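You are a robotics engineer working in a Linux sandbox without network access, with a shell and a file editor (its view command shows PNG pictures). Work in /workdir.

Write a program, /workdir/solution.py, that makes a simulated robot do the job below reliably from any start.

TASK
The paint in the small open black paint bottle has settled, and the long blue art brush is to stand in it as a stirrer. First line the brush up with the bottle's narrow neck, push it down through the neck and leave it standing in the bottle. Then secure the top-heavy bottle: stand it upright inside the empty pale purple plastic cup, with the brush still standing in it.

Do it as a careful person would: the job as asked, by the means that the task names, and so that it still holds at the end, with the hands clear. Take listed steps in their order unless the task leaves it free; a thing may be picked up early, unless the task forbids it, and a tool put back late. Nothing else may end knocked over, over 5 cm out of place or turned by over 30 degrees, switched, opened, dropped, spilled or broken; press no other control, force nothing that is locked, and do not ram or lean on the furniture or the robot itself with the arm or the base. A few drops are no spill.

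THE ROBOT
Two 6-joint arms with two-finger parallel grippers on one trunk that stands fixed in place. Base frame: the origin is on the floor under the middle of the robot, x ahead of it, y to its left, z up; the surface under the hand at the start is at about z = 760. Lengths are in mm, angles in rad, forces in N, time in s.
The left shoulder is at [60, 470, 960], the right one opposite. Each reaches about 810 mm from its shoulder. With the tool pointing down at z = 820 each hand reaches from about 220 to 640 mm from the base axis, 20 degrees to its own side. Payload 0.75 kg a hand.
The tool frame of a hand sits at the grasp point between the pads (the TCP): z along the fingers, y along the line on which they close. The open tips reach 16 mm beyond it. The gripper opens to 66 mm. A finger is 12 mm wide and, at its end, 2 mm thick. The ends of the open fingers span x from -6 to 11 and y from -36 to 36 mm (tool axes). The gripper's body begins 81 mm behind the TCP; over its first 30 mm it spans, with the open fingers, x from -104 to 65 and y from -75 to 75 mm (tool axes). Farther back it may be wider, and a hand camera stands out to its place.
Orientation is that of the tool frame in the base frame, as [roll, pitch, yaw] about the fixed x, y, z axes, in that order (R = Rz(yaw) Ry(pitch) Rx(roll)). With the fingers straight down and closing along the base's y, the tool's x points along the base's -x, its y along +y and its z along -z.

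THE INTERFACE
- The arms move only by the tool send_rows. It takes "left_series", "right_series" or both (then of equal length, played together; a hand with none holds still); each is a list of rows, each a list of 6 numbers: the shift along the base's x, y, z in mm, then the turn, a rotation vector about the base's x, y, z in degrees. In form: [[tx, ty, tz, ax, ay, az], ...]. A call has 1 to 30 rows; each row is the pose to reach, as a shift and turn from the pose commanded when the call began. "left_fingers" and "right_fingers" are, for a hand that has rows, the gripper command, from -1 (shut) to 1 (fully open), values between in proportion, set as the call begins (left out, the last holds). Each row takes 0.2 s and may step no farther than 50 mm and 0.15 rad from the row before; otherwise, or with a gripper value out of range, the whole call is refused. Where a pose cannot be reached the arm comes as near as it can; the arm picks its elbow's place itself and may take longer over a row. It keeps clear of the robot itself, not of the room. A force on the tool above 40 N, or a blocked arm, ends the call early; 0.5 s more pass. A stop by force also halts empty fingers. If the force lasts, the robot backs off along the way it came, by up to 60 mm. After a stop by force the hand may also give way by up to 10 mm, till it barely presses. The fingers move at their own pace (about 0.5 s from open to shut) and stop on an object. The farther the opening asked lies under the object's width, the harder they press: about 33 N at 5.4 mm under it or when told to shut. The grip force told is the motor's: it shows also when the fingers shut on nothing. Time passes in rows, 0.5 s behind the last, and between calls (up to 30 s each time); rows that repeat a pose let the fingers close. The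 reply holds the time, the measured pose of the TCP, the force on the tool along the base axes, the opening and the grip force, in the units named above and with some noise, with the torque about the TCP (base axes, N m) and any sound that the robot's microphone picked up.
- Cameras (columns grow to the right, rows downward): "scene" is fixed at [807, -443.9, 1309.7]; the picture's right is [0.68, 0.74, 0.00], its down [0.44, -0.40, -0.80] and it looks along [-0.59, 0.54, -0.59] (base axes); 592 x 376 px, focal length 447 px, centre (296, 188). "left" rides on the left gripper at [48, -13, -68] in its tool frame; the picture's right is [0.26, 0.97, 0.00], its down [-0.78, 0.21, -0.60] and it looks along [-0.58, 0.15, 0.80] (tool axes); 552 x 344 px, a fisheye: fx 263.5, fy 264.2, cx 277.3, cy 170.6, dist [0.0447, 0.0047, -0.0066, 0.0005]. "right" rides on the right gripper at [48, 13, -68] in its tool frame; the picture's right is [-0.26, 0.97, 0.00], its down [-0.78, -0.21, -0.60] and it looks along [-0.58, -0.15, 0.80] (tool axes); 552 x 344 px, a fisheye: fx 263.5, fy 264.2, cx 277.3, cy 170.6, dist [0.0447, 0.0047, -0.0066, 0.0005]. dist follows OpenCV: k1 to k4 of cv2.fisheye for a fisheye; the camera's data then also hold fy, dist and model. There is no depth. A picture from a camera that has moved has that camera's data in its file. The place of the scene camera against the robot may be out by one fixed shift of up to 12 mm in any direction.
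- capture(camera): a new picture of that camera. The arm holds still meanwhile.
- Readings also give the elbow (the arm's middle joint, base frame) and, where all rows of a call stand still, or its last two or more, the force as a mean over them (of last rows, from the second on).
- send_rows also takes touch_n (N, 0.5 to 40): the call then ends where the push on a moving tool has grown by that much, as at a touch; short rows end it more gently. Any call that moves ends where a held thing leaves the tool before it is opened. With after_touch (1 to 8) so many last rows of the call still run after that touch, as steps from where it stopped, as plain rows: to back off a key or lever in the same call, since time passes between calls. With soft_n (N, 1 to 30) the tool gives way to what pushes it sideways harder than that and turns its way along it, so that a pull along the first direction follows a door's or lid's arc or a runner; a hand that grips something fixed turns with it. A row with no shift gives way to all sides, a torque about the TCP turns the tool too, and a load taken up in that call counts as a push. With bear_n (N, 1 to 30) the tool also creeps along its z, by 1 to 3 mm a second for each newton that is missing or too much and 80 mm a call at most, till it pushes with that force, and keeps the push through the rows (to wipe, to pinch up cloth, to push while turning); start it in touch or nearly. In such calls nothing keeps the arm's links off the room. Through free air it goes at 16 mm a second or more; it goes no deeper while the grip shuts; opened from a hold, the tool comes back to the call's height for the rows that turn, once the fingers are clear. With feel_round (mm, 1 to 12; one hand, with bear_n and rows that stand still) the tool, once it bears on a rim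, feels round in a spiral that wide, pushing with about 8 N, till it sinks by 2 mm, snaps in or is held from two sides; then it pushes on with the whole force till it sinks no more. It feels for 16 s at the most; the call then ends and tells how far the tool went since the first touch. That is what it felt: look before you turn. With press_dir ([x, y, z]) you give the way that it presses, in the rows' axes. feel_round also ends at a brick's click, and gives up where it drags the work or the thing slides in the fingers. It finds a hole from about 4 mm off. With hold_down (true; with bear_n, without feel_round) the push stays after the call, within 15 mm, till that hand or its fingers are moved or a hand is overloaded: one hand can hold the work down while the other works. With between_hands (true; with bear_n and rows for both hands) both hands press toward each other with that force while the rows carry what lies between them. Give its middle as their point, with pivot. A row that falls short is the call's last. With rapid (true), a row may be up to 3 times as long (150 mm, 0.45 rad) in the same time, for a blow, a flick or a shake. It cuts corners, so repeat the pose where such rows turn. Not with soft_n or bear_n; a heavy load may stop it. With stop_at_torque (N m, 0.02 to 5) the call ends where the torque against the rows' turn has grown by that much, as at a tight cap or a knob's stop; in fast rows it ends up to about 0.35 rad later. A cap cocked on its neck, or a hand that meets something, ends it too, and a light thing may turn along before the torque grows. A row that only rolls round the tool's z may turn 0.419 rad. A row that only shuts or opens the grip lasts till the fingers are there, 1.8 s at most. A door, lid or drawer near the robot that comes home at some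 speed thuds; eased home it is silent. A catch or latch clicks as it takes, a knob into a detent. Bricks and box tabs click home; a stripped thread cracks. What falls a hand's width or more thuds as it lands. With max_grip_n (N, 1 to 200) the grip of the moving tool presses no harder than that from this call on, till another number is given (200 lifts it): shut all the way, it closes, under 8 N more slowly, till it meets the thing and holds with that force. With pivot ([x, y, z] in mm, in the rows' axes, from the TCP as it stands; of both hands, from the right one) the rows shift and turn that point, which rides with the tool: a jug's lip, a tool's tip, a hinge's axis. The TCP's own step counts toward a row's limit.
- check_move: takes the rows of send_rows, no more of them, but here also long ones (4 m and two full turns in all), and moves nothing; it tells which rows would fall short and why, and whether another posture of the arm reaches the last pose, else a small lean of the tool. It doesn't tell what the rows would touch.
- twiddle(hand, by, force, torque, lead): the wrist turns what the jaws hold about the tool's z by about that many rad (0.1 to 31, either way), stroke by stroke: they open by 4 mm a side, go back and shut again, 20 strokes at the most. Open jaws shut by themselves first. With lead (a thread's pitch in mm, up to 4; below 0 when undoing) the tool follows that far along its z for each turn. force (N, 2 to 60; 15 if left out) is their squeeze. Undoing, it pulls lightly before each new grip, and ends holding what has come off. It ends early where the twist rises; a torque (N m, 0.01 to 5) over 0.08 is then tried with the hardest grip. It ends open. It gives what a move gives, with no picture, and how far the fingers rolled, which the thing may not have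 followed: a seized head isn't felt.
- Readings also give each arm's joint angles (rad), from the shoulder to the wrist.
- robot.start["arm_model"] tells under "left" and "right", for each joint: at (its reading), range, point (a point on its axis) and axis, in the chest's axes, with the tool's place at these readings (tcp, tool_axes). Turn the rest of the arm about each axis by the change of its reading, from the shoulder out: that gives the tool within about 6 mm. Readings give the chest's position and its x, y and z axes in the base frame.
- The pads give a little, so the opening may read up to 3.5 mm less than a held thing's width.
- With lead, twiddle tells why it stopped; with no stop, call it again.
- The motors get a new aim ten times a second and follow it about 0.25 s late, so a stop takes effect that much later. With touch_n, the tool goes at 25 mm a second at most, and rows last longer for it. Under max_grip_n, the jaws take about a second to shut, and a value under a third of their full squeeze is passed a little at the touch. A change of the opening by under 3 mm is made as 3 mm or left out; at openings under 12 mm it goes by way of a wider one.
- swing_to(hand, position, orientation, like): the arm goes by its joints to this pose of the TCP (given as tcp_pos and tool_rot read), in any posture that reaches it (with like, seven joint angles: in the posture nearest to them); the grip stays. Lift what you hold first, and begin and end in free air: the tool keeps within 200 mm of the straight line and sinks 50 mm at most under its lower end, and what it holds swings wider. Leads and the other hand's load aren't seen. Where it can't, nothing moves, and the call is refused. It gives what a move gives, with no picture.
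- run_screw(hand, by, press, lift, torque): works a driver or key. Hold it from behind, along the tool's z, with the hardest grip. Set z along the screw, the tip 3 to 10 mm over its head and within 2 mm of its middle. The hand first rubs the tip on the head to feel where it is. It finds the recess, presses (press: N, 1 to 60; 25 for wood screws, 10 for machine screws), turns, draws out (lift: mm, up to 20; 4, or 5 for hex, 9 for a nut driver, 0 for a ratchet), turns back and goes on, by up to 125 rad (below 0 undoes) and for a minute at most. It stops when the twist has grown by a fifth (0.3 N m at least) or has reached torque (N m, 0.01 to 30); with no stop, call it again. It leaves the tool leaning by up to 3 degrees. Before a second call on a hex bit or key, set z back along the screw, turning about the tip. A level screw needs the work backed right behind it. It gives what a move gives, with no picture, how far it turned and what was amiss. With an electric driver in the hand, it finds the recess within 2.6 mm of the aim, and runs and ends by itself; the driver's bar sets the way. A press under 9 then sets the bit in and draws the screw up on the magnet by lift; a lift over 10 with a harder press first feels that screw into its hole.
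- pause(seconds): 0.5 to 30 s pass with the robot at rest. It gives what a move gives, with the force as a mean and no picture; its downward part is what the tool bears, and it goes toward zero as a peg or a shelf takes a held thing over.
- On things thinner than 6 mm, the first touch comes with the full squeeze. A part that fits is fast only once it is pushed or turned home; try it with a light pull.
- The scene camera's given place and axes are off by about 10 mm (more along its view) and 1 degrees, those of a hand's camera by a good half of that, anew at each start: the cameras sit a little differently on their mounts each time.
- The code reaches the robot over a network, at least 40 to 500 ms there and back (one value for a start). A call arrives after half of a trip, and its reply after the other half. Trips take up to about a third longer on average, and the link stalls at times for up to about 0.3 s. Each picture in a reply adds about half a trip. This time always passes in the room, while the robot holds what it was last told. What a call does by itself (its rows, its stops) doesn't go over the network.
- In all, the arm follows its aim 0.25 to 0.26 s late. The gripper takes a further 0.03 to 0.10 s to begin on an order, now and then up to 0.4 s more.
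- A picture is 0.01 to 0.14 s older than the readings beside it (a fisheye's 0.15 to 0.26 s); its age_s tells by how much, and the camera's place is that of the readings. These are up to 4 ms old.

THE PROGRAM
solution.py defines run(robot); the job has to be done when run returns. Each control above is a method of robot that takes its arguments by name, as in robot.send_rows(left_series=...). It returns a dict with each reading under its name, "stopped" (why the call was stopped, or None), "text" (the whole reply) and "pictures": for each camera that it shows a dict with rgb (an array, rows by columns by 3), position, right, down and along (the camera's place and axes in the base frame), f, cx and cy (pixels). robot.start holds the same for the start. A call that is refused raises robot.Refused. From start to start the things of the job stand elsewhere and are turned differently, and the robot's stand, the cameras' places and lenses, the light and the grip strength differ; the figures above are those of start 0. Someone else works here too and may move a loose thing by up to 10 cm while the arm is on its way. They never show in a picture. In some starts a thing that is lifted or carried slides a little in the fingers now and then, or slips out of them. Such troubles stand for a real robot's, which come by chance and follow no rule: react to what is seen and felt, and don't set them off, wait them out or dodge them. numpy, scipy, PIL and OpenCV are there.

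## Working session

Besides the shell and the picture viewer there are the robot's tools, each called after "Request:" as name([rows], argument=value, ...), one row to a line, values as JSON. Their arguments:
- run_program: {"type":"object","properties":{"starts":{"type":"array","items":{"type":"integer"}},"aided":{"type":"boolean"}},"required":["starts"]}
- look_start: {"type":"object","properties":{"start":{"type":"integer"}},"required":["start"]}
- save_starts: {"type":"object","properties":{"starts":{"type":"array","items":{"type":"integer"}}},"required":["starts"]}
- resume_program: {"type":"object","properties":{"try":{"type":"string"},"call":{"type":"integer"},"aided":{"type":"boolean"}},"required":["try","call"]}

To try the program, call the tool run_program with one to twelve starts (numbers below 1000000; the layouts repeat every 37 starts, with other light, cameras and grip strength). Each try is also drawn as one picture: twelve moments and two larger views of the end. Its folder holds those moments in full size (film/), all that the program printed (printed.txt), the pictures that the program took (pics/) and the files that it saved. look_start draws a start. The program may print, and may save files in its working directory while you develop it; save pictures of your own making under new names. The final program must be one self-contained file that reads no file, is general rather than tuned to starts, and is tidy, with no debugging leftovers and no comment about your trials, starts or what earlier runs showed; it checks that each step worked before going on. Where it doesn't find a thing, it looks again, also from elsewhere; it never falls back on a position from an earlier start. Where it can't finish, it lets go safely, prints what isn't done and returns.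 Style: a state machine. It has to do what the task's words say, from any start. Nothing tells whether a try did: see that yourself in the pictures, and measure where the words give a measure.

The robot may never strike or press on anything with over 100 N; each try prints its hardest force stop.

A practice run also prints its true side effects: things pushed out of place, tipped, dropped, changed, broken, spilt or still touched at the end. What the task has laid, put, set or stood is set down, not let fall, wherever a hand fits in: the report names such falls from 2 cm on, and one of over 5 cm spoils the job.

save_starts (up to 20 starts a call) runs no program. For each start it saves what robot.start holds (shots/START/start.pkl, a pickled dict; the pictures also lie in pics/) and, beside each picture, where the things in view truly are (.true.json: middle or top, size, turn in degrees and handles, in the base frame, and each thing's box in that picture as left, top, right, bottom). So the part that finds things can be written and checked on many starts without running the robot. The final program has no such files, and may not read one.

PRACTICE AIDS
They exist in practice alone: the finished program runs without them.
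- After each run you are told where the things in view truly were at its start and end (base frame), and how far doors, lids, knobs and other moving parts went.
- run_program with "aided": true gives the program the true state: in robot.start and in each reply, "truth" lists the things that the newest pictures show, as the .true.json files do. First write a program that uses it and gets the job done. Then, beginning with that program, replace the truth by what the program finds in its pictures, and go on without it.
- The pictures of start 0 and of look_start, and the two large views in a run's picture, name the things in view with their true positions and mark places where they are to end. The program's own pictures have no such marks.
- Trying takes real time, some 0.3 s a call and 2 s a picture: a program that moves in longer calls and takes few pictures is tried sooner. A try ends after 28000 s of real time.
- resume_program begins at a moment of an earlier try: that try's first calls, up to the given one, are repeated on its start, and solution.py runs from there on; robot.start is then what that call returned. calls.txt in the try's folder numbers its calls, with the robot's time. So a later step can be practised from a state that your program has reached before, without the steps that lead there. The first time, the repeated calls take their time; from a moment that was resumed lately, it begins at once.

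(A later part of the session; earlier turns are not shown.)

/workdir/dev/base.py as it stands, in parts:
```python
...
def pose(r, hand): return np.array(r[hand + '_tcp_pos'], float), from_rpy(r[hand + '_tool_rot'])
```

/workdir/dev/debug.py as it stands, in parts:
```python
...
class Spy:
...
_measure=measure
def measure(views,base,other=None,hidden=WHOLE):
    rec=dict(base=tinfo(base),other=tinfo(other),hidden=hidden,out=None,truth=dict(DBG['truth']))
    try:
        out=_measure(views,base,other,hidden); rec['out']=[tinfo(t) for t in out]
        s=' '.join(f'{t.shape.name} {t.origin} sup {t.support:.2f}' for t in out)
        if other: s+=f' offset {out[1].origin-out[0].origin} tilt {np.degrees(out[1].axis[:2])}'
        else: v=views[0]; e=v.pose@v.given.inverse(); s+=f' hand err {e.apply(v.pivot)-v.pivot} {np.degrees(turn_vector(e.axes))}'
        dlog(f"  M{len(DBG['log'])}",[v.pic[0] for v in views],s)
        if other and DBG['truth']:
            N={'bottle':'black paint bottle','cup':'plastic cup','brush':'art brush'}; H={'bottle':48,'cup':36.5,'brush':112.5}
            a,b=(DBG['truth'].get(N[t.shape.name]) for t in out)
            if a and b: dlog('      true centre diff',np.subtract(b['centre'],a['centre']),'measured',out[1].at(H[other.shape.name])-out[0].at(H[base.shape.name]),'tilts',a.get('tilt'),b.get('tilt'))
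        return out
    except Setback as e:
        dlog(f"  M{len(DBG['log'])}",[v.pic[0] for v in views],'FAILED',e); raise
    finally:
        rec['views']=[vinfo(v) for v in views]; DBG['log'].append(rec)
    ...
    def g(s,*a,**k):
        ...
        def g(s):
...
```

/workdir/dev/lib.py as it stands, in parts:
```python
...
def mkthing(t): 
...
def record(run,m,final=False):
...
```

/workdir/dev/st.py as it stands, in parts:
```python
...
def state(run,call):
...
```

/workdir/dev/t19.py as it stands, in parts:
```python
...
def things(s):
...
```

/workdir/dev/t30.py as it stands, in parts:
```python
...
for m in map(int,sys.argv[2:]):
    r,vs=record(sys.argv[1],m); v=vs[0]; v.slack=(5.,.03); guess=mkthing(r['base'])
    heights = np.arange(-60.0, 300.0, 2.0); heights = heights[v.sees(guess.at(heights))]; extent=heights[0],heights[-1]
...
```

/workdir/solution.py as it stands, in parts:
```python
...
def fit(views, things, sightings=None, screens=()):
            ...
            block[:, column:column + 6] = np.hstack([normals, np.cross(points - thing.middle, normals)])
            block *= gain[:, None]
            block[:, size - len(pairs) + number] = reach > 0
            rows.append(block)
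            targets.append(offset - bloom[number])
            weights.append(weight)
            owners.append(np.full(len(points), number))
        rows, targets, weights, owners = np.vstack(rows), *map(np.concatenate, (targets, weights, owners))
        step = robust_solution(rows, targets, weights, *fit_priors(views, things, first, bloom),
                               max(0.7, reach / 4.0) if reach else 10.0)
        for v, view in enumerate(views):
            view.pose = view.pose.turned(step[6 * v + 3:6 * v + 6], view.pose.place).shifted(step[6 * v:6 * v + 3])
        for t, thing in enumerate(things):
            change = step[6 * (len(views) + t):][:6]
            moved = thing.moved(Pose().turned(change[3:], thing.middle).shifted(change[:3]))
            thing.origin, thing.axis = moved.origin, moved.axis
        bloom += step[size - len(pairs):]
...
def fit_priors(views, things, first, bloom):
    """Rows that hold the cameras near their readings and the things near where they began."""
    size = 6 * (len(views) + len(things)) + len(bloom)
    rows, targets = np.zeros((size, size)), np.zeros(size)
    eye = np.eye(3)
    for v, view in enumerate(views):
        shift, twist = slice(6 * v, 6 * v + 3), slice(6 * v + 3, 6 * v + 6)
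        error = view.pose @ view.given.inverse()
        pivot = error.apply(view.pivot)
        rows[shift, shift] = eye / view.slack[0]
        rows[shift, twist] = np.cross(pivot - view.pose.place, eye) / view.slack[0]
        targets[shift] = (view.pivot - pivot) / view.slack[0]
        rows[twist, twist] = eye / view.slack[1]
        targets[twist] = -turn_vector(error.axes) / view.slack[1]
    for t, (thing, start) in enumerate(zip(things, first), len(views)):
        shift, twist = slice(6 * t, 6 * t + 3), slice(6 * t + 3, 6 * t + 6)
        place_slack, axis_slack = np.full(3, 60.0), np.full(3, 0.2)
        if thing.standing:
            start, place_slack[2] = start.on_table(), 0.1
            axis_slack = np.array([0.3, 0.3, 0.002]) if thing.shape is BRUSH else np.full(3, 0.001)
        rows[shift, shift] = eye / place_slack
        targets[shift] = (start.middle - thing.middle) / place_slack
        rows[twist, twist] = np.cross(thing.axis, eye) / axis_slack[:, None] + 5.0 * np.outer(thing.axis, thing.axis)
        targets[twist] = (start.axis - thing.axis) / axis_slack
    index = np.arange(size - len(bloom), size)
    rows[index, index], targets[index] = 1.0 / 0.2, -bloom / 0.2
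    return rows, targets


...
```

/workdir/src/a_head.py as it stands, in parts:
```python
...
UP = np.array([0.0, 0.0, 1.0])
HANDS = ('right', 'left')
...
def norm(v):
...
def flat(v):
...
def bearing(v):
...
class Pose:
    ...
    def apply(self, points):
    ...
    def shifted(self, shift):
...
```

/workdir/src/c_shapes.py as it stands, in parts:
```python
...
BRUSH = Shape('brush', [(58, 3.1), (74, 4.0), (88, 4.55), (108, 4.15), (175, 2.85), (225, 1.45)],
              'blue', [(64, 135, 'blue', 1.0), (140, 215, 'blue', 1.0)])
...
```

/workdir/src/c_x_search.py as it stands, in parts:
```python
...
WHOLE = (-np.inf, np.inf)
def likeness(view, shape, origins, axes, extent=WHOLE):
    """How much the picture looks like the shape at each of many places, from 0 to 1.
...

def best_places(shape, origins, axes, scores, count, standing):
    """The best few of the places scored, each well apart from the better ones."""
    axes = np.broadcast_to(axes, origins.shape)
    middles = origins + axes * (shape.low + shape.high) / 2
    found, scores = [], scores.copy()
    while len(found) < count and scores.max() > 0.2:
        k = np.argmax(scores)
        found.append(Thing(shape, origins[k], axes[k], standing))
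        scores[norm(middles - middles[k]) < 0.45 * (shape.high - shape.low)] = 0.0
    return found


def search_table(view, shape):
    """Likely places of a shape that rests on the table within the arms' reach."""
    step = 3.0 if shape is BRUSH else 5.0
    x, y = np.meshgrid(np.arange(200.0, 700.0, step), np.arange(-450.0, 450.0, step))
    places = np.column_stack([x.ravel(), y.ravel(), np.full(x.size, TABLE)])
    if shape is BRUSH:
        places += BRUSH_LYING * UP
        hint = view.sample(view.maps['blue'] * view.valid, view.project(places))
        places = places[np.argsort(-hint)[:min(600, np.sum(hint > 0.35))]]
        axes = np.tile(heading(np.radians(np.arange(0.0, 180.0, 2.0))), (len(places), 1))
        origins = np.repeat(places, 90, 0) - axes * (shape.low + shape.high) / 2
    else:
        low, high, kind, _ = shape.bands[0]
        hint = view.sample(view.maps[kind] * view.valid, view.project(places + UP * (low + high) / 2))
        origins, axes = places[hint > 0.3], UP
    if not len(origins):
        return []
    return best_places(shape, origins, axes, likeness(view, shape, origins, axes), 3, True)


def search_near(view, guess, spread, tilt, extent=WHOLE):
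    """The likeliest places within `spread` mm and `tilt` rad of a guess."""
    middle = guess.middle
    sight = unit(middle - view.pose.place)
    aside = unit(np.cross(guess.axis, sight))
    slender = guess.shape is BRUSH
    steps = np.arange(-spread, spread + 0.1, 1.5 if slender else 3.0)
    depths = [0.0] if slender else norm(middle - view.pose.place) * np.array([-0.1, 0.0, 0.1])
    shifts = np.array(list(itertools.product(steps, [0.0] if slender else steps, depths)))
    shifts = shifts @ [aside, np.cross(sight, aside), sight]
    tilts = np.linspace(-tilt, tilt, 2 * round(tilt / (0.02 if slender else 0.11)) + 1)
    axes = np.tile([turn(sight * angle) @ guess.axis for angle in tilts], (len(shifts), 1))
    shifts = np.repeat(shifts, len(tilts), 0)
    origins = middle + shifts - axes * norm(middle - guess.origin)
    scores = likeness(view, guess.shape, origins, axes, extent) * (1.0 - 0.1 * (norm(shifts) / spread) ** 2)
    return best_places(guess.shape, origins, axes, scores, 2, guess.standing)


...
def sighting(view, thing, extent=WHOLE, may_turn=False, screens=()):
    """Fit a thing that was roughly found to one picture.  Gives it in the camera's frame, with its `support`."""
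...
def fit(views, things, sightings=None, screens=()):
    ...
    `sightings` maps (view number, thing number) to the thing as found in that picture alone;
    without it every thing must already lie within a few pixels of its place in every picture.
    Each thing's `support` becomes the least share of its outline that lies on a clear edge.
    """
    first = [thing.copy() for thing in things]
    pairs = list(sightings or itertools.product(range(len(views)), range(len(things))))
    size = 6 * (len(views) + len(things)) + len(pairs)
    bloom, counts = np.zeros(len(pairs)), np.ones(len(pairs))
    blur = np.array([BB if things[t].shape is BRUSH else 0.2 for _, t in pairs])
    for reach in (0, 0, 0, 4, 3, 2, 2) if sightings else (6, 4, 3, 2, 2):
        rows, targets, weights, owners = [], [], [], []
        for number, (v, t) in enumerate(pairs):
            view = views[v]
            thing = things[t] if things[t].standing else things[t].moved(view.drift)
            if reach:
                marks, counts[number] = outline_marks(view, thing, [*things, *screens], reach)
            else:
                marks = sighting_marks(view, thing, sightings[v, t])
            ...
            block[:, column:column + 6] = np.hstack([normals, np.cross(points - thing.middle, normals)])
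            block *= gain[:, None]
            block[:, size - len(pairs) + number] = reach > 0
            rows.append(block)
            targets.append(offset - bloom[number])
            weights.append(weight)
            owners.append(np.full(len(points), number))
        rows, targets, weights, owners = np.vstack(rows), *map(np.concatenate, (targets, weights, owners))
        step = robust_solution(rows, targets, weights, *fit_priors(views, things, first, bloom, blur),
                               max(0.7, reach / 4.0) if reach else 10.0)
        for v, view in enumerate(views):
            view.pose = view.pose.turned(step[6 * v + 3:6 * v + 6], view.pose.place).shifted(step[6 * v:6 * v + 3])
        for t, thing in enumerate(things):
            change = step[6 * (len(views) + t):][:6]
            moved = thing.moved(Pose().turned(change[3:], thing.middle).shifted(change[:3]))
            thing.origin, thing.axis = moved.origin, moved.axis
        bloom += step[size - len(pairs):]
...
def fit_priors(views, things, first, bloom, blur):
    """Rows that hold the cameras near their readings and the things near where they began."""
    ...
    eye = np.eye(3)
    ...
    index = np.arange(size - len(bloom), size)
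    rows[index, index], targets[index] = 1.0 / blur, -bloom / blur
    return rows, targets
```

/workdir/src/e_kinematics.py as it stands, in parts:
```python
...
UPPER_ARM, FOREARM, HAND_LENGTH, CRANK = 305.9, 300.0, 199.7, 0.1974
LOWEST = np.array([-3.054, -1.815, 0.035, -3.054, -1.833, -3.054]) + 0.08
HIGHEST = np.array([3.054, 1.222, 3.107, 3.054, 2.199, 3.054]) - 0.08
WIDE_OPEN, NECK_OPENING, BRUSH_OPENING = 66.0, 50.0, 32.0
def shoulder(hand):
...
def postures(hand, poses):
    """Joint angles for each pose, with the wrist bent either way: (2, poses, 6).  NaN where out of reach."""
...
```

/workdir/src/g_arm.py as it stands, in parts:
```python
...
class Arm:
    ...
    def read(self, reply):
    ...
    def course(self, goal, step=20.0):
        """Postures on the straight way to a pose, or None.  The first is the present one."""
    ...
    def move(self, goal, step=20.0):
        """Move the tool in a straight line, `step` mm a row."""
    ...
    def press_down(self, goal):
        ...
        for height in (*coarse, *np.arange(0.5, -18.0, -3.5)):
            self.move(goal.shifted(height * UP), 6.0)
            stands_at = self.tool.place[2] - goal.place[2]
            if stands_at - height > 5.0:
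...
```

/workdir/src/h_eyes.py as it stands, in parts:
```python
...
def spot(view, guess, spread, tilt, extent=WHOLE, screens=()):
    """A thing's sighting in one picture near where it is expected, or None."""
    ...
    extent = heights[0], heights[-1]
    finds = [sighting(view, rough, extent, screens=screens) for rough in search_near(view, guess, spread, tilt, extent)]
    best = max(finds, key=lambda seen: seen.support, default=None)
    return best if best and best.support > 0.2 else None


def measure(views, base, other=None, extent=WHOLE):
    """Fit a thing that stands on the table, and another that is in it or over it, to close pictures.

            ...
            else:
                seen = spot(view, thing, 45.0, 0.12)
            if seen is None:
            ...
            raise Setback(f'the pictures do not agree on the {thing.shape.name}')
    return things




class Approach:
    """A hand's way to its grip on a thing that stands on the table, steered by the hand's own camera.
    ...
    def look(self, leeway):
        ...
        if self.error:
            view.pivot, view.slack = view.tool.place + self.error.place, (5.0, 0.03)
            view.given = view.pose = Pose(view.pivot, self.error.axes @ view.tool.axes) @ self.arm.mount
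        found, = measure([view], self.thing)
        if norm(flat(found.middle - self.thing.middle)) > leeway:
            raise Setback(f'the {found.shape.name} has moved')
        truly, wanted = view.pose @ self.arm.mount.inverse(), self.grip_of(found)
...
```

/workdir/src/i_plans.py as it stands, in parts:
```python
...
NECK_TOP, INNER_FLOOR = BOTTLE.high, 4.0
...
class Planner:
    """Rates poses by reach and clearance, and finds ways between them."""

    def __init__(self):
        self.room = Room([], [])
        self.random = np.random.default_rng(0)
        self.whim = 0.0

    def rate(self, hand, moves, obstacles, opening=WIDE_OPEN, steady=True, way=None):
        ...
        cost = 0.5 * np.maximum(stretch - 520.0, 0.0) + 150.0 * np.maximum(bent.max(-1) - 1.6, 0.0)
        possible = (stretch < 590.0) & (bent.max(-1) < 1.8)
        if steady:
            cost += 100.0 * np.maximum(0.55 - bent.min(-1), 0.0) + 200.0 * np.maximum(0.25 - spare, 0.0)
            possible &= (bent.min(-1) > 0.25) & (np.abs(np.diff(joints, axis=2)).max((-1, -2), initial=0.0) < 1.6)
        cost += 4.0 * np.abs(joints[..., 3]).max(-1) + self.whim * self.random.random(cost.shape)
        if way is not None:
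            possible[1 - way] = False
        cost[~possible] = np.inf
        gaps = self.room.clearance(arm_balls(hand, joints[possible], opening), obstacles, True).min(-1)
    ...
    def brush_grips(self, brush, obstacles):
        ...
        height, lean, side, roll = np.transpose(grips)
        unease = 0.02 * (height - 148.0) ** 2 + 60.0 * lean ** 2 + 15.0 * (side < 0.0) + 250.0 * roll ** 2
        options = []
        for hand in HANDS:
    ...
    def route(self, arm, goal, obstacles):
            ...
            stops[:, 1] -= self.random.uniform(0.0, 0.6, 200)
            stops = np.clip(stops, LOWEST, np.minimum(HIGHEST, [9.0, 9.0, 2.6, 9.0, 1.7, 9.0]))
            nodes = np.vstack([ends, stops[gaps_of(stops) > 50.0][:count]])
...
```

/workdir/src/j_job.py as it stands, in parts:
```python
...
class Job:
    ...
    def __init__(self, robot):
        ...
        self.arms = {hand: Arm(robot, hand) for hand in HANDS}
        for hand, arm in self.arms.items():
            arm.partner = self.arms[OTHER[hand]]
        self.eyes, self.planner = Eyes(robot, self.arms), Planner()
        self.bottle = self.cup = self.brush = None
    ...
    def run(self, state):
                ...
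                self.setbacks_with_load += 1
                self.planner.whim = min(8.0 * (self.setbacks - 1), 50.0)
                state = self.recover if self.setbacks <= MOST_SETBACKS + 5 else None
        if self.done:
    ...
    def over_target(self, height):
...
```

```bash
cd /workdir && python - <<'E'
s=open('src/c_x_search.py').read()
s=s.replace("rows[index, index], targets[index] = 1.0 / blur, -bloom / blur","rows[index, index], targets[index] = 1.0 / 0.2, -bloom / 0.2")
s=s.replace("first, bloom, blur)","first, bloom)")
s=s.replace("    blur = np.array([BB if things[t].shape is BRUSH else 0.2 for _, t in pairs])\n","")
s=s.replace('''def best_places(shape, origins, axes, scores, count, standing):
    """The best few of the places scored, each well apart from the better ones."""''','''def best_places(shape, origins, axes, scores, apart, standing):
    """The best few of the places scored, each that far apart from the better ones."""''')
s=s.replace("while len(found) < count and","while len(found) < 4 and").replace("< 0.45 * (shape.high - shape.low)] = 0.0","< apart] = 0.0")
s=s.replace("    return best_places(shape, origins, axes, likeness(view, shape, origins, axes), 3, True)","    return best_places(shape, origins, axes, likeness(view, shape, origins, axes), 0.45 * (shape.high - shape.low), True)")
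s=s.replace("scores, 2, guess.standing)","scores, 15.0, guess.standing)")
open('src/c_x_search.py','w').write(s)
s=open('src/h_eyes.py').read()
old=s[s.index("    finds = [sighting(view, rough, extent, screens=screens)"):s.index("def measure(")]
s=s.replace(old,'''    finds = [sighting(view, rough, extent, screens=screens)
             for rough in (guess, *search_near(view, guess, spread, tilt, extent))]
    best = max(finds, key=lambda seen: seen.support / (spread ** 2 + norm(view.pose.apply(seen.middle) - guess.middle) ** 2))
    return best if best.support > 0.15 else None


''')
s=s.replace("def measure(views, base, other=None, extent=WHOLE):","def measure(views, base, other=None, extent=WHOLE, spread=45.0):")
s=s.replace("seen = spot(view, thing, 45.0, 0.12)","seen = spot(view, thing, spread, 0.12)")
s=s.replace("    return things\n\n\n\n\nclass","    return things\n\n\nclass")
s=s.replace("(5.0, 0.03)","(2.5, 0.012)")
s=s.replace('''        found, = measure([view], self.thing)
        if norm(flat(found.middle - self.thing.middle)) > leeway:
''','''        found, = measure([view], self.thing, spread=15.0 if self.error else 45.0)
        shift = flat(found.middle - self.thing.middle)
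        if norm(shift - 0.4 * (shift @ found.axis) * found.axis) > leeway:
''')
open('src/h_eyes.py','w').write(s)
s=open('dev/debug.py').read()
s=s.replace("def measure(views,base,other=None,hidden=WHOLE):","def measure(views,base,other=None,hidden=WHOLE,spread=45.):").replace("hidden=hidden,out=None","hidden=hidden,spread=spread,out=None").replace("_measure(views,base,other,hidden)","_measure(views,base,other,hidden,spread)")
open('dev/debug.py','w').write(s)
E
grep -B14 -A3 'no straight way' runs/023_start0/debug.txt | sed -E 's/ +/ /g' | cut -c1-170; grep -B22 -A1 'no straight way' runs/023_start26/debug.txt | sed -E 's/ +/ /g' | cut -c1-170; cat dev/st.py
```

```text
 [79] move r to [433.8 187.2 996.4] err [-0.5 -0.4 -3. ] 
 [79] ease_down 86.0 -> [ 0.8 -3. ] 
 [80] move r to [433.3 186.7 988.3] err [-0. -0.5 -4.1] 
 [80] ease_down 78.0 -> [ 1.4 -4.2] 
 [81] move r to [433.1 186.4 978.3] err [-0.8 0.3 -0.7] 
 [81] ease_down 68.0 -> [ 0.6 -0.7] 
 [84] swing l [ -24 0 140 50 134 -169] at [ 498.1 482.4 1155.7] err [-0.4 -0.1 5.8] 
 [85] swing l [ 42 -24 225 35 68 -68] at [360.9 288.6 968.2] err [1.6 0.3 4.9] 
 M5 [83, 87] bottle [452.1 175.1 760. ] sup 0.81 brush [452.6 175. 826.6] sup 0.86 offset [ 0.5 -0.1 66.6] tilt [-0.9 -0.9]
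 true centre diff [ -3. -2. 131.] measured [ -1.2 -1.8 131.1] tilts 0 93
 [88] move r to [434.6 189.1 965.4] err [-0.9 -0.3 -4.1] 
 [89] move r to [434.6 189.1 953.8] err [0.8 0.2 0.9] 
 [90] move r to [434.6 189.1 942.1] err [ 0.1 -0.2 -5.4] 
 [91] move r to [434.6 189.1 930.4] err [ 0.8 -0.6 -3.3] 
!! Setback the right arm has no straight way to its goal
== recover call 91 t 117.7
 [92] move r to [ 435.4 188.5 1054.2] err [-1.3 1.1 -1.9] 
 [94] set_fingers l 65.6 -> 65.6 
 [209] ease_down 105.0 -> [ 0.9 -2.7] 
 [210] move r to [473.5 129. 982.7] err [-0.5 0. -2.1] 
 [210] ease_down 103.0 -> [ 1.3 -2.2] 
 [211] move r to [473.5 128.8 981.7] err [ 0. 0.1 -0.7] 
 [211] ease_down 102.0 -> [ 0.2 -0.7] 
 [212] move r to [473.6 128.9 972.7] err [ 0.3 0. -2. ] 
 [212] ease_down 93.0 -> [ 0.3 -1.9] 
 [213] move r to [473.8 128.9 965.7] err [ 0.3 -0.1 -1.5] 
 [213] ease_down 86.0 -> [ 0.6 -1.5] 
 [214] move r to [473.7 128.9 957.7] err [ 0.2 -0.2 -3.6] 
 [214] ease_down 78.0 -> [ 0.6 -3.6] 
 [215] move r to [474. 128.6 947.7] err [-0.2 -0.2 -4.1] 
 [215] ease_down 68.0 -> [ 1.1 -4.1] 
 [218] swing l [ 92 -10 193 -23 101 67] at [ 321.5 190.1 1007.6] err [0.2 0.3 5.3] 
 M11 [217, 220] bottle [469.5 134.1 760. ] sup 0.94 brush [468.2 133.8 823.1] sup 0.85 offset [-1.3 -0.4 63.1] tilt [0. 0.3]
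 true centre diff [ -2. 1. 128.] measured [ -1.2 0.2 127.6] tilts 0 92
 [221] move r to [474.7 128. 932.6] err [-1.3 -0. -3.3] 
 [222] move r to [474.7 128. 921.5] err [ 1. -0.1 0.4] 
 [223] move r to [474.7 128. 910.5] err [ 1.4 -0. -0.1] 
 [224] move r to [474.7 128. 899.5] err [-0.3 0.5 -0.8] 
 [225] move r to [474.7 128. 888.5] err [-0.2 0.1 -1.4] 
 [226] move r to [474.7 128. 885. ] err [-0.4 0.2 -0.5] 
!! Setback the right arm has no straight way to its goal
== recover call 226 t 291.9
exec(open('/workdir/dev/lib.py').read())
class FakeRobot:
    class Refused(Exception): pass
class UP_(pickle.Unpickler):
    def persistent_load(s,k): return FakeRobot() if k=='ROBOT' else globals()[k]
def state(run,call):
    d=glob.glob(f'/workdir/runs/{run}*')[0]
    return UP_(open(f'{d}/state_{call}.pkl','rb')).load()[1]
def roompic(job,f='/workdir/dev/g.png'):
    h=(job.planner.room.distance==0).sum(2); k=8
    im=cv2.applyColorMap(np.clip(h*18,0,255).astype(np.uint8),cv2.COLORMAP_JET); im[h==0]=255; im[(job.planner.room.bare==0)&(h==0)]=200
    im=cv2.resize(im,None,fx=k,fy=k,interpolation=cv2.INTER_NEAREST)
    for b in thing_balls([job.bottle,job.cup,job.brush]):
        p=((b[:2]-FIRST_CELL[:2])/CELL+.5)*k; cv2.circle(im,(int(p[1]),int(p[0])),int(b[3]/CELL*k),(0,0,0),1)
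    cv2.imwrite(f,im[::-1,::-1])
def survey_views(run):
    import os
    d=glob.glob(f'/workdir/runs/{run}*')[0]; cache=d+'/sv.pkl'
    calls=sorted(int(f.split('_')[-1][:-4]) for f in glob.glob(d+'/state_*.pkl')); j=state(run,calls[1])
    n=len([l for l in open(d+'/calls.txt') if l.strip().endswith('capture') and int(l.split()[0])<=calls[1]])
    fs=[x[:-4] for x in sorted(glob.glob(d+'/pics/*.png')) if '/000_' not in x][:n]; views=[]
    for f in fs:
        v=View(loadpic(f)); c=f.split('_')[-1]
        if c!='scene': a=j.arms[c]; a.opening=66.; v.tool=v.given@a.nominal_mount.inverse(); Eyes.place_camera(v,a)
        views.append(v)
    if os.path.exists(cache):
        for v,p in zip(views,pickle.load(open(cache,'rb'))): v.pose=Pose(*p)
    else:
        find_on_table(views,[CUP,BOTTLE,BRUSH]); pickle.dump([(v.pose.place,v.pose.axes) for v in views],open(cache,'wb'))
    return j,views
def roomviews(run):
    d=glob.glob(f'/workdir/runs/{run}*')[0]; V,T,tr=pickle.load(open(d+'/roomviews.pkl','rb')); views=[]
    for r in V:
        v=View.__new__(View); v.colour=r['colour'].astype(np.float32); v.valid=r['valid'].astype(np.float32); v.pose=Pose(*r['pose']); v.focal,v.centre,v.fisheye=r['focal'],r['centre'],r['fisheye']; v.maps=v._colour_maps(); views.append(v)
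    return views,[mkthing(t) for t in T],tr
def roomim(room,things,tr,k=6):
    h=(room.distance==0).sum(2)
    im=cv2.applyColorMap(np.clip(h*17,0,255).astype(np.uint8),cv2.COLORMAP_JET); im[h==0]=255; im[(room.bare==0)&(h==0)]=200
    im=cv2.resize(im,None,fx=k,fy=k,interpolation=cv2.INTER_NEAREST)[::-1,::-1].copy()
    def px(p): q=((np.array(p[:2])-FIRST_CELL[:2])/CELL+.5)*k; return im.shape[1]-int(q[1]),im.shape[0]-int(q[0])
    for b in thing_balls(things): cv2.circle(im,px(b),int(b[3]/CELL*k),(0,128,0),1)
    short=[]
    for n,t in tr.items():
        top=t['foot_top_z'][1]-760 if 'foot_top_z' in t else 0
        if top>12 and n not in('black paint bottle','plastic cup'):
            cv2.circle(im,px(t['centre']),int(min(t['size'][:2])/2/CELL*k),(0,0,0),1); cv2.putText(im,f'{top:.0f}',px(t['centre']),0,.4,(255,0,255),1)
            r=min(t['size'][:2])/2*.8; pts=np.array([[*t['centre'][:2],top+760]])+r*heading(np.arange(8)*.785)
            if t['centre'][0]<700 and abs(t['centre'][1])<520: short.append((n[:9],int(room.clutter_gaps(pts).max())))
    print([s for s in short if s[1]>5]); return im
```

```bash
cd /workdir && cat > dev/t33.py <<'E'
exec(open('/workdir/dev/st.py').read())
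for run,call,zs in (('023_start0',75,(1000,960,940,930,920,910,900)),('023_start26',208,(1000,940,900,885,880,875,865))):
    d=glob.glob(f'/workdir/runs/{run}*')[0]; calls=sorted(int(f.split('_')[-1][:-4]) for f in glob.glob(d+'/state_*.pkl')); call=max(c for c in calls if c<=call)
    j=state(run,call); a=j.holder; g=j.over_target(INNER_FLOOR); print(run,call,a.joints,g.place,'bottle',j.bottle.origin,'target',j.target.origin,'pitch',np.degrees(np.arcsin(-g.axes[2,2])), 'az',np.degrees(bearing(g.axes[:,2])))
    for z in zs:
        p=g.shifted((z-g.place[2])*UP); r=p.place-HAND_LENGTH*p.axes[:,2]-shoulder(a.hand); print(z,norm(r).round(1),postures(a.hand,[p])[:,0].ravel())
E
python dev/t33.py; python -c "
import math
print(math.sqrt(305.9**2+300**2+2*305.9*300*.97))"
```

```text
023_start0 72 [ 1.18  0.98  0.81  1.13 -0.52 -1.13] [434.65 188.67 914.5 ] bottle [447.98 182.71 760.  ] target [443.26 195.99 764.5 ] pitch -1.4591779776193579 az 40.42046860704172
1000 575.2 [ 1.17  1.    0.84 -2.09  0.54  2.1   1.17  1.    0.84  1.05 -0.54 -1.05]
960 574.2 [ 1.17  1.06  0.85 -2.19  0.58  2.21  1.17  1.06  0.85  0.95 -0.58 -0.93]
940 574.7 [ 1.17  1.1   0.84 -2.23  0.6   2.26  1.17  1.1   0.84  0.92 -0.6  -0.88]
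930 575.2 [ 1.17  1.12  0.84 -2.24  0.61  2.28  1.17  1.12  0.84  0.9  -0.61 -0.86]
920 575.9 [ 1.17  1.14  0.83 -2.26  0.62  2.3   1.17  1.14  0.83  0.88 -0.62 -0.84]
910 576.8 [nan nan nan nan nan nan nan nan nan nan nan nan]
900 577.8 [nan nan nan nan nan nan nan nan nan nan nan nan]
023_start26 208 [ 0.81  0.92  1.03 -1.   -0.72 -2.24] [473.33 129.78 883.74] bottle [459.57 139.55 760.  ] target [475.21 140.92 739.73] pitch -2.381698289084302 az 80.41418048549185
1000 554.9 [ 0.81  0.91  1.02  2.11  0.7   0.94  0.81  0.91  1.02 -1.03 -0.7  -2.2 ]
940 554.7 [ 0.81  1.01  1.03  2.21  0.76  0.81  0.81  1.01  1.03 -0.93 -0.76 -2.33]
900 558.2 [ 0.81  1.1   1.    2.26  0.8   0.74  0.81  1.1   1.   -0.89 -0.8  -2.4 ]
885 560.2 [ 0.81  1.14  0.98  2.27  0.81  0.72  0.81  1.14  0.98 -0.87 -0.81 -2.42]
880 561.0 [nan nan nan nan nan nan nan nan nan nan nan nan]
875 561.8 [nan nan nan nan nan nan nan nan nan nan nan nan]
865 563.5 [nan nan nan nan nan nan nan nan nan nan nan nan]
601.3390142008084
```

```bash
cd /workdir && python - <<'E'
def sub(f,*pairs):
    s=open('src/'+f).read()
    for a,b in pairs:
        assert s.count(a)==1,(f,a,s.count(a)); s=s.replace(a,b)
    open('src/'+f,'w').write(s)
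sub('e_kinematics.py',("-3.054]) + 0.08","-3.054]) + 0.015"),("3.054]) - 0.08","3.054]) - 0.015"))
sub('i_plans.py',
 ("        self.whim = 0.0\n","        self.shunned = {hand: [] for hand in HANDS}\n"),
 ('''    """Rates poses by reach and clearance, and finds ways between them."""''','''    """Rates poses by reach and clearance, and finds ways between them.

    `shunned` lists each arm's postures in which something went wrong.
    """'''),
 ("possible = (stretch < 590.0) & (bent.max(-1) < 1.8)","possible = (stretch < 590.0) & (bent.max(-1) < 1.8) & (spare > 0.075)"),
 ("np.maximum(0.25 - spare, 0.0)","np.maximum(0.32 - spare, 0.0)"),
 ("        cost += 4.0 * np.abs(joints[..., 3]).max(-1) + self.whim * self.random.random(cost.shape)\n",
  "        cost += 4.0 * np.abs(joints[..., 3]).max(-1)\n        for posture in self.shunned[hand]:\n            cost += 35.0 * np.maximum(1.0 - np.abs(joints - posture).max(-1).min(-1) / 0.6, 0.0)\n"),
 ("np.clip(stops, LOWEST, np.minimum(HIGHEST, [9.0, 9.0, 2.6, 9.0, 1.7, 9.0]))","np.clip(stops, LOWEST + 0.07, np.minimum(HIGHEST - 0.07, [9.0, 9.0, 2.6, 9.0, 1.7, 9.0]))"),
 ("60.0 * lean ** 2 + 15.0 * (side < 0.0) + 250.0 * roll ** 2","60.0 * lean ** 2 + 15.0 * (side < 0.0) + 250.0 * roll ** 2\n        unease += 50.0 * np.maximum(-lean * side, 0.0)"),
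)
sub('j_job.py',("                self.planner.whim = min(8.0 * (self.setbacks - 1), 50.0)\n","                for hand, arm in self.arms.items():\n                    self.planner.shunned[hand].append(arm.joints)\n"))
sub('g_arm.py',("            self.move(goal.shifted(height * UP), 6.0)\n","            if height < -4.0 and self.course(goal.shifted(height * UP)) is None:\n                break\n            self.move(goal.shifted(height * UP), 6.0)\n"))
E
sed -i 's/v.slack=(5.,.03)/v.slack=(2.5,.012)/' dev/t30.py; python - <<'E'
exec(open('/workdir/dev/lib.py').read())
for m in (8,11,14,17,20,23,26):
    r,vs=record('023_start16',m); vs[0].slack=(2.5,.012); g=mkthing(r['base'])
    try: t0=time.time(); f,=measure(vs,g,spread=15.); print(m,f.origin-g.origin,f.support,time.time()-t0)
    except Setback as e: print(m,e)
E
python dev/t27.py 0 q | tail -40
```

```text
8 [-1.92 -1.74  0.  ] 0.6899641577060932 0.15813136100769043
11 [-1.75 -0.77  0.  ] 0.7437275985663083 0.15123772621154785
14 [-2.91 -1.84  0.  ] 0.7168458781362007 0.15351533889770508
17 [-1.08  0.3   0.  ] 0.7692307692307692 0.15352272987365723
20 [-1.57 -0.31  0.  ] 0.6974637681159421 0.13009262084960938
23 [-1.18 -0.27  0.  ] 0.7616487455197133 0.10911369323730469
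26 [-6.21 -5.16  0.  ] 0.7116104868913858 0.10853743553161621
0 [450. 191.] [413.  37.] [ 439. -107.] 112.0 right [156.     0.     1.    -0.15] | alone 12.0 | carry 34.0 left [ 0.    0.35 -0.7 ]  0.2
2 [500. 195.] [397.  -4.] [ 486. -164.] inf None 0 | alone 7.0 | carry 28.0 left [-0.35  0.21 -1.22] (92, [-69.0, -58.0], 'left') 6.5
3 [382. 142.] [298.  23.] [ 397. -208.] 21.0 right [143.     0.     1.    -0.15] | alone 6.0 | carry 71.0 right [1.57 0.35 1.92]  0.2
4 [500. 181.] [388. 142.] [461. -83.] inf None 0 | alone 37.0 | carry 32.0 left [-1.92  0.35 -2.09] (161, [16.0, -89.0], 'left') 6.5
9 [480. 199.] [327. 101.] [373. -91.] inf None 0 | alone 1.0 | carry 72.0 left [ 0.    0.35 -1.05] (153, [-23.0, -128.0], 'left') 3.5
12 [442.  89.] [325.  24.] [389.  -9.] 143.0 right [130.    -0.26   1.     0.  ] | alone 70.0 | carry 11.0 left [-0.87  0.21 -1.57] (147, [18.0, -30.0], 'left') 5.0
14 [374. 120.] [374.  18.] [473.  17.] 95.0 left [170.     0.42   1.     0.  ] | alone 90.0 | carry 56.0 left [-0.7   0.35 -1.05]  0.2
16 [385.  94.] [349.  16.] [ 448. -183.] 24.0 right [156.     0.21   1.    -0.15] | alone 1.0 | carry 73.0 left [-0.52  0.21 -1.05]  0.1
17 [494. 123.] [381. 176.] [360. -58.] 59.0 right [156.   0.  -1.   0.] | alone 15.0 | carry 42.0 left [-1.75  0.35 -2.27]  0.3
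19 [416. 136.] [328.  38.] [463. -34.] 70.0 right [156.    0.    1.   -0.3] | alone 35.0 | carry 47.0 left [-0.35  0.35 -1.22]  0.2
21 [486. -72.] [300.  73.] [423.  32.] 57.0 left [143.     0.21   1.     0.  ] | alone 33.0 | carry 15.0 right [0.87 0.21 1.92]  0.3
24 [438. 165.] [ 346. -123.] [ 460. -168.] 72.0 right [156.   0.   1.   0.] | alone 23.0 | carry 74.0 left [-0.17  0.35 -0.87]  0.3
26 [465. 144.] [353.  97.] [ 478. -206.] 110.0 right [156.   0.  -1.   0.] | alone 24.0 | carry 134.0 right [1.4  0.21 1.4 ] (245, [23.0, -128.0], 'left') 2.6
27 [431. 156.] [ 375. -147.] [395. -32.] 75.0 right [143.     0.     1.     0.15] | alone 34.0 | carry 62.0 left [-0.35  0.21 -1.4 ]  0.3
30 [448.  68.] [402. -13.] [ 435. -197.] 16.0 right [170.   0.   1.   0.] | alone 1.0 | carry 63.0 left [-0.35  0.35 -0.7 ]  0.2
31 [416. -20.] [ 353. -153.] [ 493. -106.] 51.0 right [143.     0.     1.    -0.15] | alone 27.0 | carry 29.0 right [1.92 0.35 1.92]  0.3
34 [494.  36.] [378. 129.] [325. -89.] 55.0 right [143.     0.     1.     0.15] | alone 44.0 | carry 25.0 left [-1.57  0.35 -2.09]  0.3
36 [490.  80.] [383. 142.] [497. -82.] 51.0 right [156.    -0.26   1.    -0.15] | alone 26.0 | carry 43.0 right [1.22 0.21 1.4 ]  0.2
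```

```bash
cd /workdir && ./mk d && cp -r src bak/src_024
```

```text
1948 solution.py
```

Request:
run_program(starts=[1,4,6,8,9,11], aided=true)

```text
start 1: the program ran to its end; ended at 275 s after 214 calls; force stops 0; side effects: none; picture: runs/024_start1/film.png
truly, at the start (base frame, mm): art brush middle [473.0, -234.0, 765.0], turned -80.0 degrees; paint black top [428.0, 118.0, 764.0], turned -64.0 degrees; black paint bottle middle [428.0, 118.0, 808.0], turned -64.0 degrees; lilac cup top [373.0, -53.0, 764.0], turned 140.0 degrees; marker pen cap middle [342.0, 338.0, 877.0], turned 90.0 degrees; marker pen cap middle [327.0, 352.0, 877.0], turned 90.0 degrees; marker pen middle [342.0, 338.0, 827.0], turned 90.0 degrees; marker pen middle [327.0, 352.0, 827.0], turned 90.0 degrees; plastic cup middle [373.0, -53.0, 797.0], turned 140.0 degrees; pen pot middle [350.0, 360.0, 809.0], turned 90.0 degrees; ball of twine middle [480.0, 350.0, 795.0], turned 90.0 degrees; lid middle [520.0, 140.0, 768.0], turned 90.0 degrees; black lacing cord middle [560.0, -105.0, 761.0]; slop tub middle [370.0, 500.0, 817.0], turned 90.0 degrees; punch lever middle [593.0, -270.0, 826.0], turned to -0.0 degrees (shut 0.0, open 24.0); blank tag middle [660.0, 245.0, 761.0], turned 90.0 degrees
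truly, at the end (base frame, mm): art brush middle [375.0, -58.0, 880.0], turned 71.0 degrees; paint black top [377.0, -55.0, 768.0], turned -124.0 degrees; black paint bottle middle [377.0, -55.0, 812.0], turned -124.0 degrees; lilac cup top [373.0, -53.0, 764.0], turned 140.0 degrees; marker pen cap middle [327.0, 352.0, 877.0], turned 90.0 degrees; marker pen cap middle [342.0, 338.0, 877.0], turned 90.0 degrees; marker pen middle [342.0, 338.0, 827.0], turned 90.0 degrees; slop tub middle [370.0, 500.0, 817.0], turned 90.0 degrees; pen pot middle [350.0, 360.0, 809.0], turned 90.0 degrees; ball of twine middle [480.0, 350.0, 795.0], turned 90.0 degrees; lid middle [600.0, 470.0, 852.0], turned 90.0 degrees; lid middle [600.0, 540.0, 852.0], turned 90.0 degrees; grey paint bottle middle [600.0, 470.0, 808.0], turned 90.0 degrees; punch lever middle [593.0, -270.0, 826.0], turned to -0.0 degrees (shut 0.0, open 24.0); white paint bottle middle [600.0, 540.0, 808.0], turned 90.0 degrees
truly, parts that move: punch lever turns from 0 (shut) to 24 (open) degrees: -0 at the start, -0 to -0 on the way, -0 at the end; punch pin slides from 0 (shut) to 6 (open) mm: -0 at the start, -0 to -0 on the way, -0 at the end
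pick_brush: the brush is not where it was expected
The brush stands in the bottle, and the bottle stands in the cup.

start 4: the program ran to its end; ended at 1603 s after 1143 calls; force stops 2, the hardest at 40 N; side effects: none; picture: runs/024_start4/film.png
truly, at the start (base frame, mm): art brush middle [446.0, -58.0, 765.0], turned 122.0 degrees; paint black top [500.0, 181.0, 764.0], turned 29.0 degrees; black paint bottle middle [500.0, 181.0, 808.0], turned 29.0 degrees; lilac cup top [388.0, 142.0, 764.0], turned 141.0 degrees; marker pen cap middle [342.0, 438.0, 877.0], turned 90.0 degrees; marker pen cap middle [327.0, 452.0, 877.0], turned 90.0 degrees; plastic cup middle [388.0, 142.0, 797.0], turned 141.0 degrees; marker pen middle [342.0, 438.0, 827.0], turned 90.0 degrees; marker pen middle [327.0, 452.0, 827.0], turned 90.0 degrees; ball of twine middle [480.0, 450.0, 795.0], turned 90.0 degrees; pen pot middle [350.0, 460.0, 809.0], turned 90.0 degrees; black lacing cord middle [560.0, -5.0, 761.0]; punch lever middle [593.0, -170.0, 826.0], turned to -0.0 degrees (shut 0.0, open 24.0); lid middle [520.0, 240.0, 768.0], turned 90.0 degrees; awl middle [618.0, -42.0, 767.0], turned -93.0 degrees; mask cut-out middle [595.0, 95.0, 761.0], turned -180.0 degrees
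truly, at the end (base frame, mm): art brush middle [391.0, 138.0, 880.0], turned 144.0 degrees; paint black top [390.0, 140.0, 768.0], turned 5.0 degrees; black paint bottle middle [390.0, 140.0, 812.0], turned 5.0 degrees; lilac cup top [388.0, 142.0, 764.0], turned 141.0 degrees; marker pen cap middle [327.0, 452.0, 877.0], turned 90.0 degrees; marker pen cap middle [342.0, 438.0, 877.0], turned 90.0 degrees; marker pen middle [327.0, 452.0, 827.0], turned 90.0 degrees; marker pen middle [342.0, 438.0, 827.0], turned 90.0 degrees; pen pot middle [350.0, 460.0, 809.0], turned 90.0 degrees; ball of twine middle [480.0, 450.0, 795.0], turned 90.0 degrees; plastic cup middle [388.0, 142.0, 797.0], turned 141.0 degrees
truly, parts that move: punch lever turns from 0 (shut) to 24 (open) degrees: -0 at the start, -0 to -0 on the way, -0 at the end; punch pin slides from 0 (shut) to 6 (open) mm: -0 at the start, -0 to -0 on the way, -0 at the end
pick_brush: the right arm was stopped: stopped in row 1 (right hand): the force on the tool passed its limit at 40 N (the readings are from after the stop); the commanded pose is now the measured one
pick_brush: the right arm was stopped: stopped in row 1 (right hand): the force on the tool passed its limit at 40 N (the readings are from after the stop); the commanded pose is now the measured one
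The brush stands in the bottle, and the bottle stands in the cup.

start 6: the program ran to its end; ended at 389 s after 281 calls; force stops 1, the hardest at 40 N; side effects: none; picture: runs/024_start6/film.png
truly, at the start (base frame, mm): art brush middle [430.0, -120.0, 765.0], turned -119.0 degrees; paint black top [477.0, 57.0, 764.0], turned 175.0 degrees; black paint bottle middle [477.0, 57.0, 808.0], turned 175.0 degrees; lilac cup top [305.0, 86.0, 764.0], turned -160.0 degrees; plastic cup middle [305.0, 86.0, 797.0], turned -160.0 degrees; marker pen cap middle [342.0, 438.0, 877.0], turned 90.0 degrees; lid middle [520.0, 240.0, 768.0], turned 90.0 degrees; marker pen cap middle [327.0, 452.0, 877.0], turned 90.0 degrees; marker pen middle [342.0, 438.0, 827.0], turned 90.0 degrees; marker pen middle [327.0, 452.0, 827.0], turned 90.0 degrees; mask cut-out middle [595.0, 95.0, 761.0], turned -180.0 degrees; black lacing cord middle [560.0, -5.0, 761.0]; punch lever middle [593.0, -170.0, 826.0], turned to -0.0 degrees (shut 0.0, open 24.0); pen pot middle [350.0, 460.0, 809.0], turned 90.0 degrees; ball of twine middle [480.0, 450.0, 795.0], turned 90.0 degrees; awl middle [618.0, -42.0, 767.0], turned -93.0 degrees
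truly, at the end (base frame, mm): art brush middle [309.0, 79.0, 881.0], turned 113.0 degrees; paint black top [308.0, 82.0, 768.0], turned 166.0 degrees; black paint bottle middle [308.0, 82.0, 812.0], turned 166.0 degrees; lilac cup top [305.0, 86.0, 764.0], turned -160.0 degrees; marker pen cap middle [327.0, 452.0, 877.0], turned 90.0 degrees; marker pen cap middle [342.0, 438.0, 877.0], turned 90.0 degrees; marker pen middle [327.0, 452.0, 827.0], turned 90.0 degrees; marker pen middle [342.0, 438.0, 827.0], turned 90.0 degrees; pen pot middle [350.0, 460.0, 809.0], turned 90.0 degrees; slop tub middle [370.0, 600.0, 817.0], turned 90.0 degrees; ball of twine middle [480.0, 450.0, 795.0], turned 90.0 degrees; lid middle [600.0, 570.0, 852.0], turned 90.0 degrees; lid middle [600.0, 640.0, 852.0], turned 90.0 degrees; lid middle [520.0, 240.0, 768.0], turned 90.0 degrees
truly, parts that move: punch lever turns from 0 (shut) to 24 (open) degrees: -0 at the start, -0 to -0 on the way, -0 at the end; punch pin slides from 0 (shut) to 6 (open) mm: -0 at the start, -0 to -0 on the way, -0 at the end
pick_brush: the brush is not where it was expected
pick_brush: the right arm was stopped: stopped in row 1 (right hand): the force on the tool passed its limit at 40 N (the readings are from after the stop); the commanded pose is now the measured one
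The brush stands in the bottle, and the bottle stands in the cup.

start 8: the program ran to its end; ended at 670 s after 525 calls; force stops 1, the hardest at 61 N; side effects: none; picture: runs/024_start8/film.png
truly, at the start (base frame, mm): art brush middle [490.0, -189.0, 765.0], turned -86.0 degrees; paint black top [424.0, 116.0, 764.0], turned -23.0 degrees; black paint bottle middle [424.0, 116.0, 808.0], turned -23.0 degrees; lilac cup top [351.0, -69.0, 764.0], turned 81.0 degrees; marker pen cap middle [342.0, 338.0, 877.0], turned 90.0 degrees; marker pen cap middle [327.0, 352.0, 877.0], turned 90.0 degrees; plastic cup middle [351.0, -69.0, 797.0], turned 81.0 degrees; marker pen middle [342.0, 338.0, 827.0], turned 90.0 degrees; marker pen middle [327.0, 352.0, 827.0], turned 90.0 degrees; lid middle [520.0, 140.0, 768.0], turned 90.0 degrees; pen pot middle [350.0, 360.0, 809.0], turned 90.0 degrees; ball of twine middle [480.0, 350.0, 795.0], turned 90.0 degrees; black lacing cord middle [560.0, -105.0, 761.0]; punch lever middle [593.0, -270.0, 826.0], turned to -0.0 degrees (shut 0.0, open 24.0); mask cut-out middle [595.0, -5.0, 761.0], turned -180.0 degrees; blank tag middle [660.0, 245.0, 761.0], turned 90.0 degrees
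truly, at the end (base frame, mm): art brush middle [351.0, -73.0, 879.0], turned 33.0 degrees; paint black top [355.0, -70.0, 768.0], turned -90.0 degrees; black paint bottle middle [355.0, -70.0, 812.0], turned -90.0 degrees; lilac cup top [351.0, -69.0, 764.0], turned 81.0 degrees; marker pen cap middle [327.0, 352.0, 877.0], turned 90.0 degrees; marker pen cap middle [342.0, 338.0, 877.0], turned 90.0 degrees; marker pen middle [327.0, 352.0, 827.0], turned 90.0 degrees; marker pen middle [342.0, 338.0, 827.0], turned 90.0 degrees; slop tub middle [370.0, 500.0, 817.0], turned 90.0 degrees; pen pot middle [350.0, 360.0, 809.0], turned 90.0 degrees; ball of twine middle [480.0, 350.0, 795.0], turned 90.0 degrees; lid middle [600.0, 470.0, 852.0], turned 90.0 degrees; lid middle [600.0, 540.0, 852.0], turned 90.0 degrees; grey paint bottle middle [600.0, 470.0, 808.0], turned 90.0 degrees; punch lever middle [593.0, -270.0, 826.0], turned to -0.0 degrees (shut 0.0, open 24.0)
truly, parts that move: punch lever turns from 0 (shut) to 24 (open) degrees: -0 at the start, -0 to -0 on the way, -0 at the end; punch pin slides from 0 (shut) to 6 (open) mm: -0 at the start, -0 to -0 on the way, -0 at the end
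pick_brush: the brush is not where it was expected
pick_brush: the right arm was stopped: stopped in row 1 (right hand): the force on the tool passed its limit at 61 N (the readings are from after the stop); the commanded pose is now the measured one
pick_brush: the brush has slipped out of the fingers
carry_bottle: the bottle has slipped out of the fingers
carry_bottle: the pictures do not agree on the bottle
The brush stands in the bottle, and the bottle stands in the cup.

start 9: the program ran to its end; ended at 990 s after 759 calls; force stops 1, the hardest at 55 N; side effects: none; picture: runs/024_start9/film.png
truly, at the start (base frame, mm): art brush middle [351.0, -72.0, 765.0], turned 138.0 degrees; paint black top [480.0, 199.0, 764.0], turned -60.0 degrees; black paint bottle middle [480.0, 199.0, 808.0], turned -60.0 degrees; lilac cup top [327.0, 101.0, 764.0], turned -100.0 degrees; marker pen cap middle [342.0, 338.0, 877.0], turned 90.0 degrees; marker pen cap middle [327.0, 352.0, 877.0], turned 90.0 degrees; plastic cup middle [327.0, 101.0, 797.0], turned -100.0 degrees; marker pen middle [342.0, 338.0, 827.0], turned 90.0 degrees; ball of twine middle [480.0, 350.0, 795.0], turned 90.0 degrees; marker pen middle [327.0, 352.0, 827.0], turned 90.0 degrees; pen pot middle [350.0, 360.0, 809.0], turned 90.0 degrees; lid middle [600.0, 470.0, 852.0], turned 90.0 degrees; slop tub middle [370.0, 500.0, 817.0], turned 90.0 degrees; black lacing cord middle [560.0, -105.0, 761.0]; lid middle [520.0, 140.0, 768.0], turned 90.0 degrees; mask cut-out middle [595.0, -5.0, 761.0], turned -180.0 degrees
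truly, at the end (base frame, mm): art brush middle [330.0, 98.0, 881.0], turned 93.0 degrees; paint black top [330.0, 100.0, 768.0], turned -99.0 degrees; black paint bottle middle [330.0, 100.0, 812.0], turned -99.0 degrees; lilac cup top [327.0, 101.0, 764.0], turned -100.0 degrees; marker pen cap middle [327.0, 352.0, 877.0], turned 90.0 degrees; marker pen cap middle [342.0, 338.0, 877.0], turned 90.0 degrees; marker pen middle [342.0, 338.0, 827.0], turned 90.0 degrees; slop tub middle [370.0, 500.0, 817.0], turned 90.0 degrees; pen pot middle [350.0, 360.0, 809.0], turned 90.0 degrees; ball of twine middle [480.0, 350.0, 795.0], turned 90.0 degrees; lid middle [600.0, 470.0, 852.0], turned 90.0 degrees; lid middle [600.0, 540.0, 852.0], turned 90.0 degrees; grey paint bottle middle [600.0, 470.0, 808.0], turned 90.0 degrees; punch lever middle [593.0, -270.0, 826.0], turned to -0.0 degrees (shut 0.0, open 24.0); white paint bottle middle [600.0, 540.0, 808.0], turned 90.0 degrees
truly, parts that move: punch lever turns from 0 (shut) to 24 (open) degrees: -0 at the start, -0 to -0 on the way, -0 at the end; punch pin slides from 0 (shut) to 6 (open) mm: -0 at the start, -0 to -0 on the way, -0 at the end
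pick_brush: the brush is not where it was expected
pick_brush: the right arm was stopped: stopped in row 1 (right hand): the force on the tool passed its limit at 55 N (the readings are from after the stop); the commanded pose is now the measured one
The brush stands in the bottle, and the bottle stands in the cup.

start 11: the program ran to its end; ended at 208 s after 161 calls; force stops 0; side effects: none; picture: runs/024_start11/film.png
truly, at the start (base frame, mm): art brush middle [326.0, -157.0, 765.0], turned -105.0 degrees; paint black top [509.0, 65.0, 764.0], turned -111.0 degrees; black paint bottle middle [509.0, 65.0, 808.0], turned -111.0 degrees; lilac cup top [437.0, -107.0, 764.0], turned -16.0 degrees; marker pen cap middle [342.0, 338.0, 877.0], turned 90.0 degrees; marker pen cap middle [327.0, 352.0, 877.0], turned 90.0 degrees; marker pen middle [342.0, 338.0, 827.0], turned 90.0 degrees; plastic cup middle [437.0, -107.0, 797.0], turned -16.0 degrees; marker pen middle [327.0, 352.0, 827.0], turned 90.0 degrees; lid middle [520.0, 140.0, 768.0], turned 90.0 degrees; pen pot middle [350.0, 360.0, 809.0], turned 90.0 degrees; ball of twine middle [480.0, 350.0, 795.0], turned 90.0 degrees; punch lever middle [593.0, -270.0, 826.0], turned to -0.0 degrees (shut 0.0, open 24.0); black lacing cord middle [560.0, -105.0, 761.0]; lever punch middle [602.0, -270.0, 782.0], turned 90.0 degrees; mask cut-out middle [595.0, -5.0, 761.0], turned -180.0 degrees
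truly, at the end (base frame, mm): art brush middle [437.0, -107.0, 881.0], turned -20.0 degrees; paint black top [439.0, -108.0, 768.0], turned -122.0 degrees; black paint bottle middle [439.0, -108.0, 812.0], turned -122.0 degrees; lilac cup top [437.0, -107.0, 764.0], turned -16.0 degrees; marker pen cap middle [327.0, 352.0, 877.0], turned 90.0 degrees; marker pen cap middle [342.0, 338.0, 877.0], turned 90.0 degrees; marker pen middle [327.0, 352.0, 827.0], turned 90.0 degrees; marker pen middle [342.0, 338.0, 827.0], turned 90.0 degrees; slop tub middle [370.0, 500.0, 817.0], turned 90.0 degrees; pen pot middle [350.0, 360.0, 809.0], turned 90.0 degrees; ball of twine middle [480.0, 350.0, 795.0], turned 90.0 degrees; lid middle [600.0, 470.0, 852.0], turned 90.0 degrees; lid middle [600.0, 540.0, 852.0], turned 90.0 degrees; grey paint bottle middle [600.0, 470.0, 808.0], turned 90.0 degrees; punch lever middle [593.0, -270.0, 826.0], turned to -0.0 degrees (shut 0.0, open 24.0); white paint bottle middle [600.0, 540.0, 808.0], turned 90.0 degrees
truly, parts that move: punch lever turns from 0 (shut) to 24 (open) degrees: -0 at the start, -0 to -0 on the way, -0 at the end; punch pin slides from 0 (shut) to 6 (open) mm: -0 at the start, -0 to -0 on the way, -0 at the end
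The brush stands in the bottle, and the bottle stands in the cup.
```

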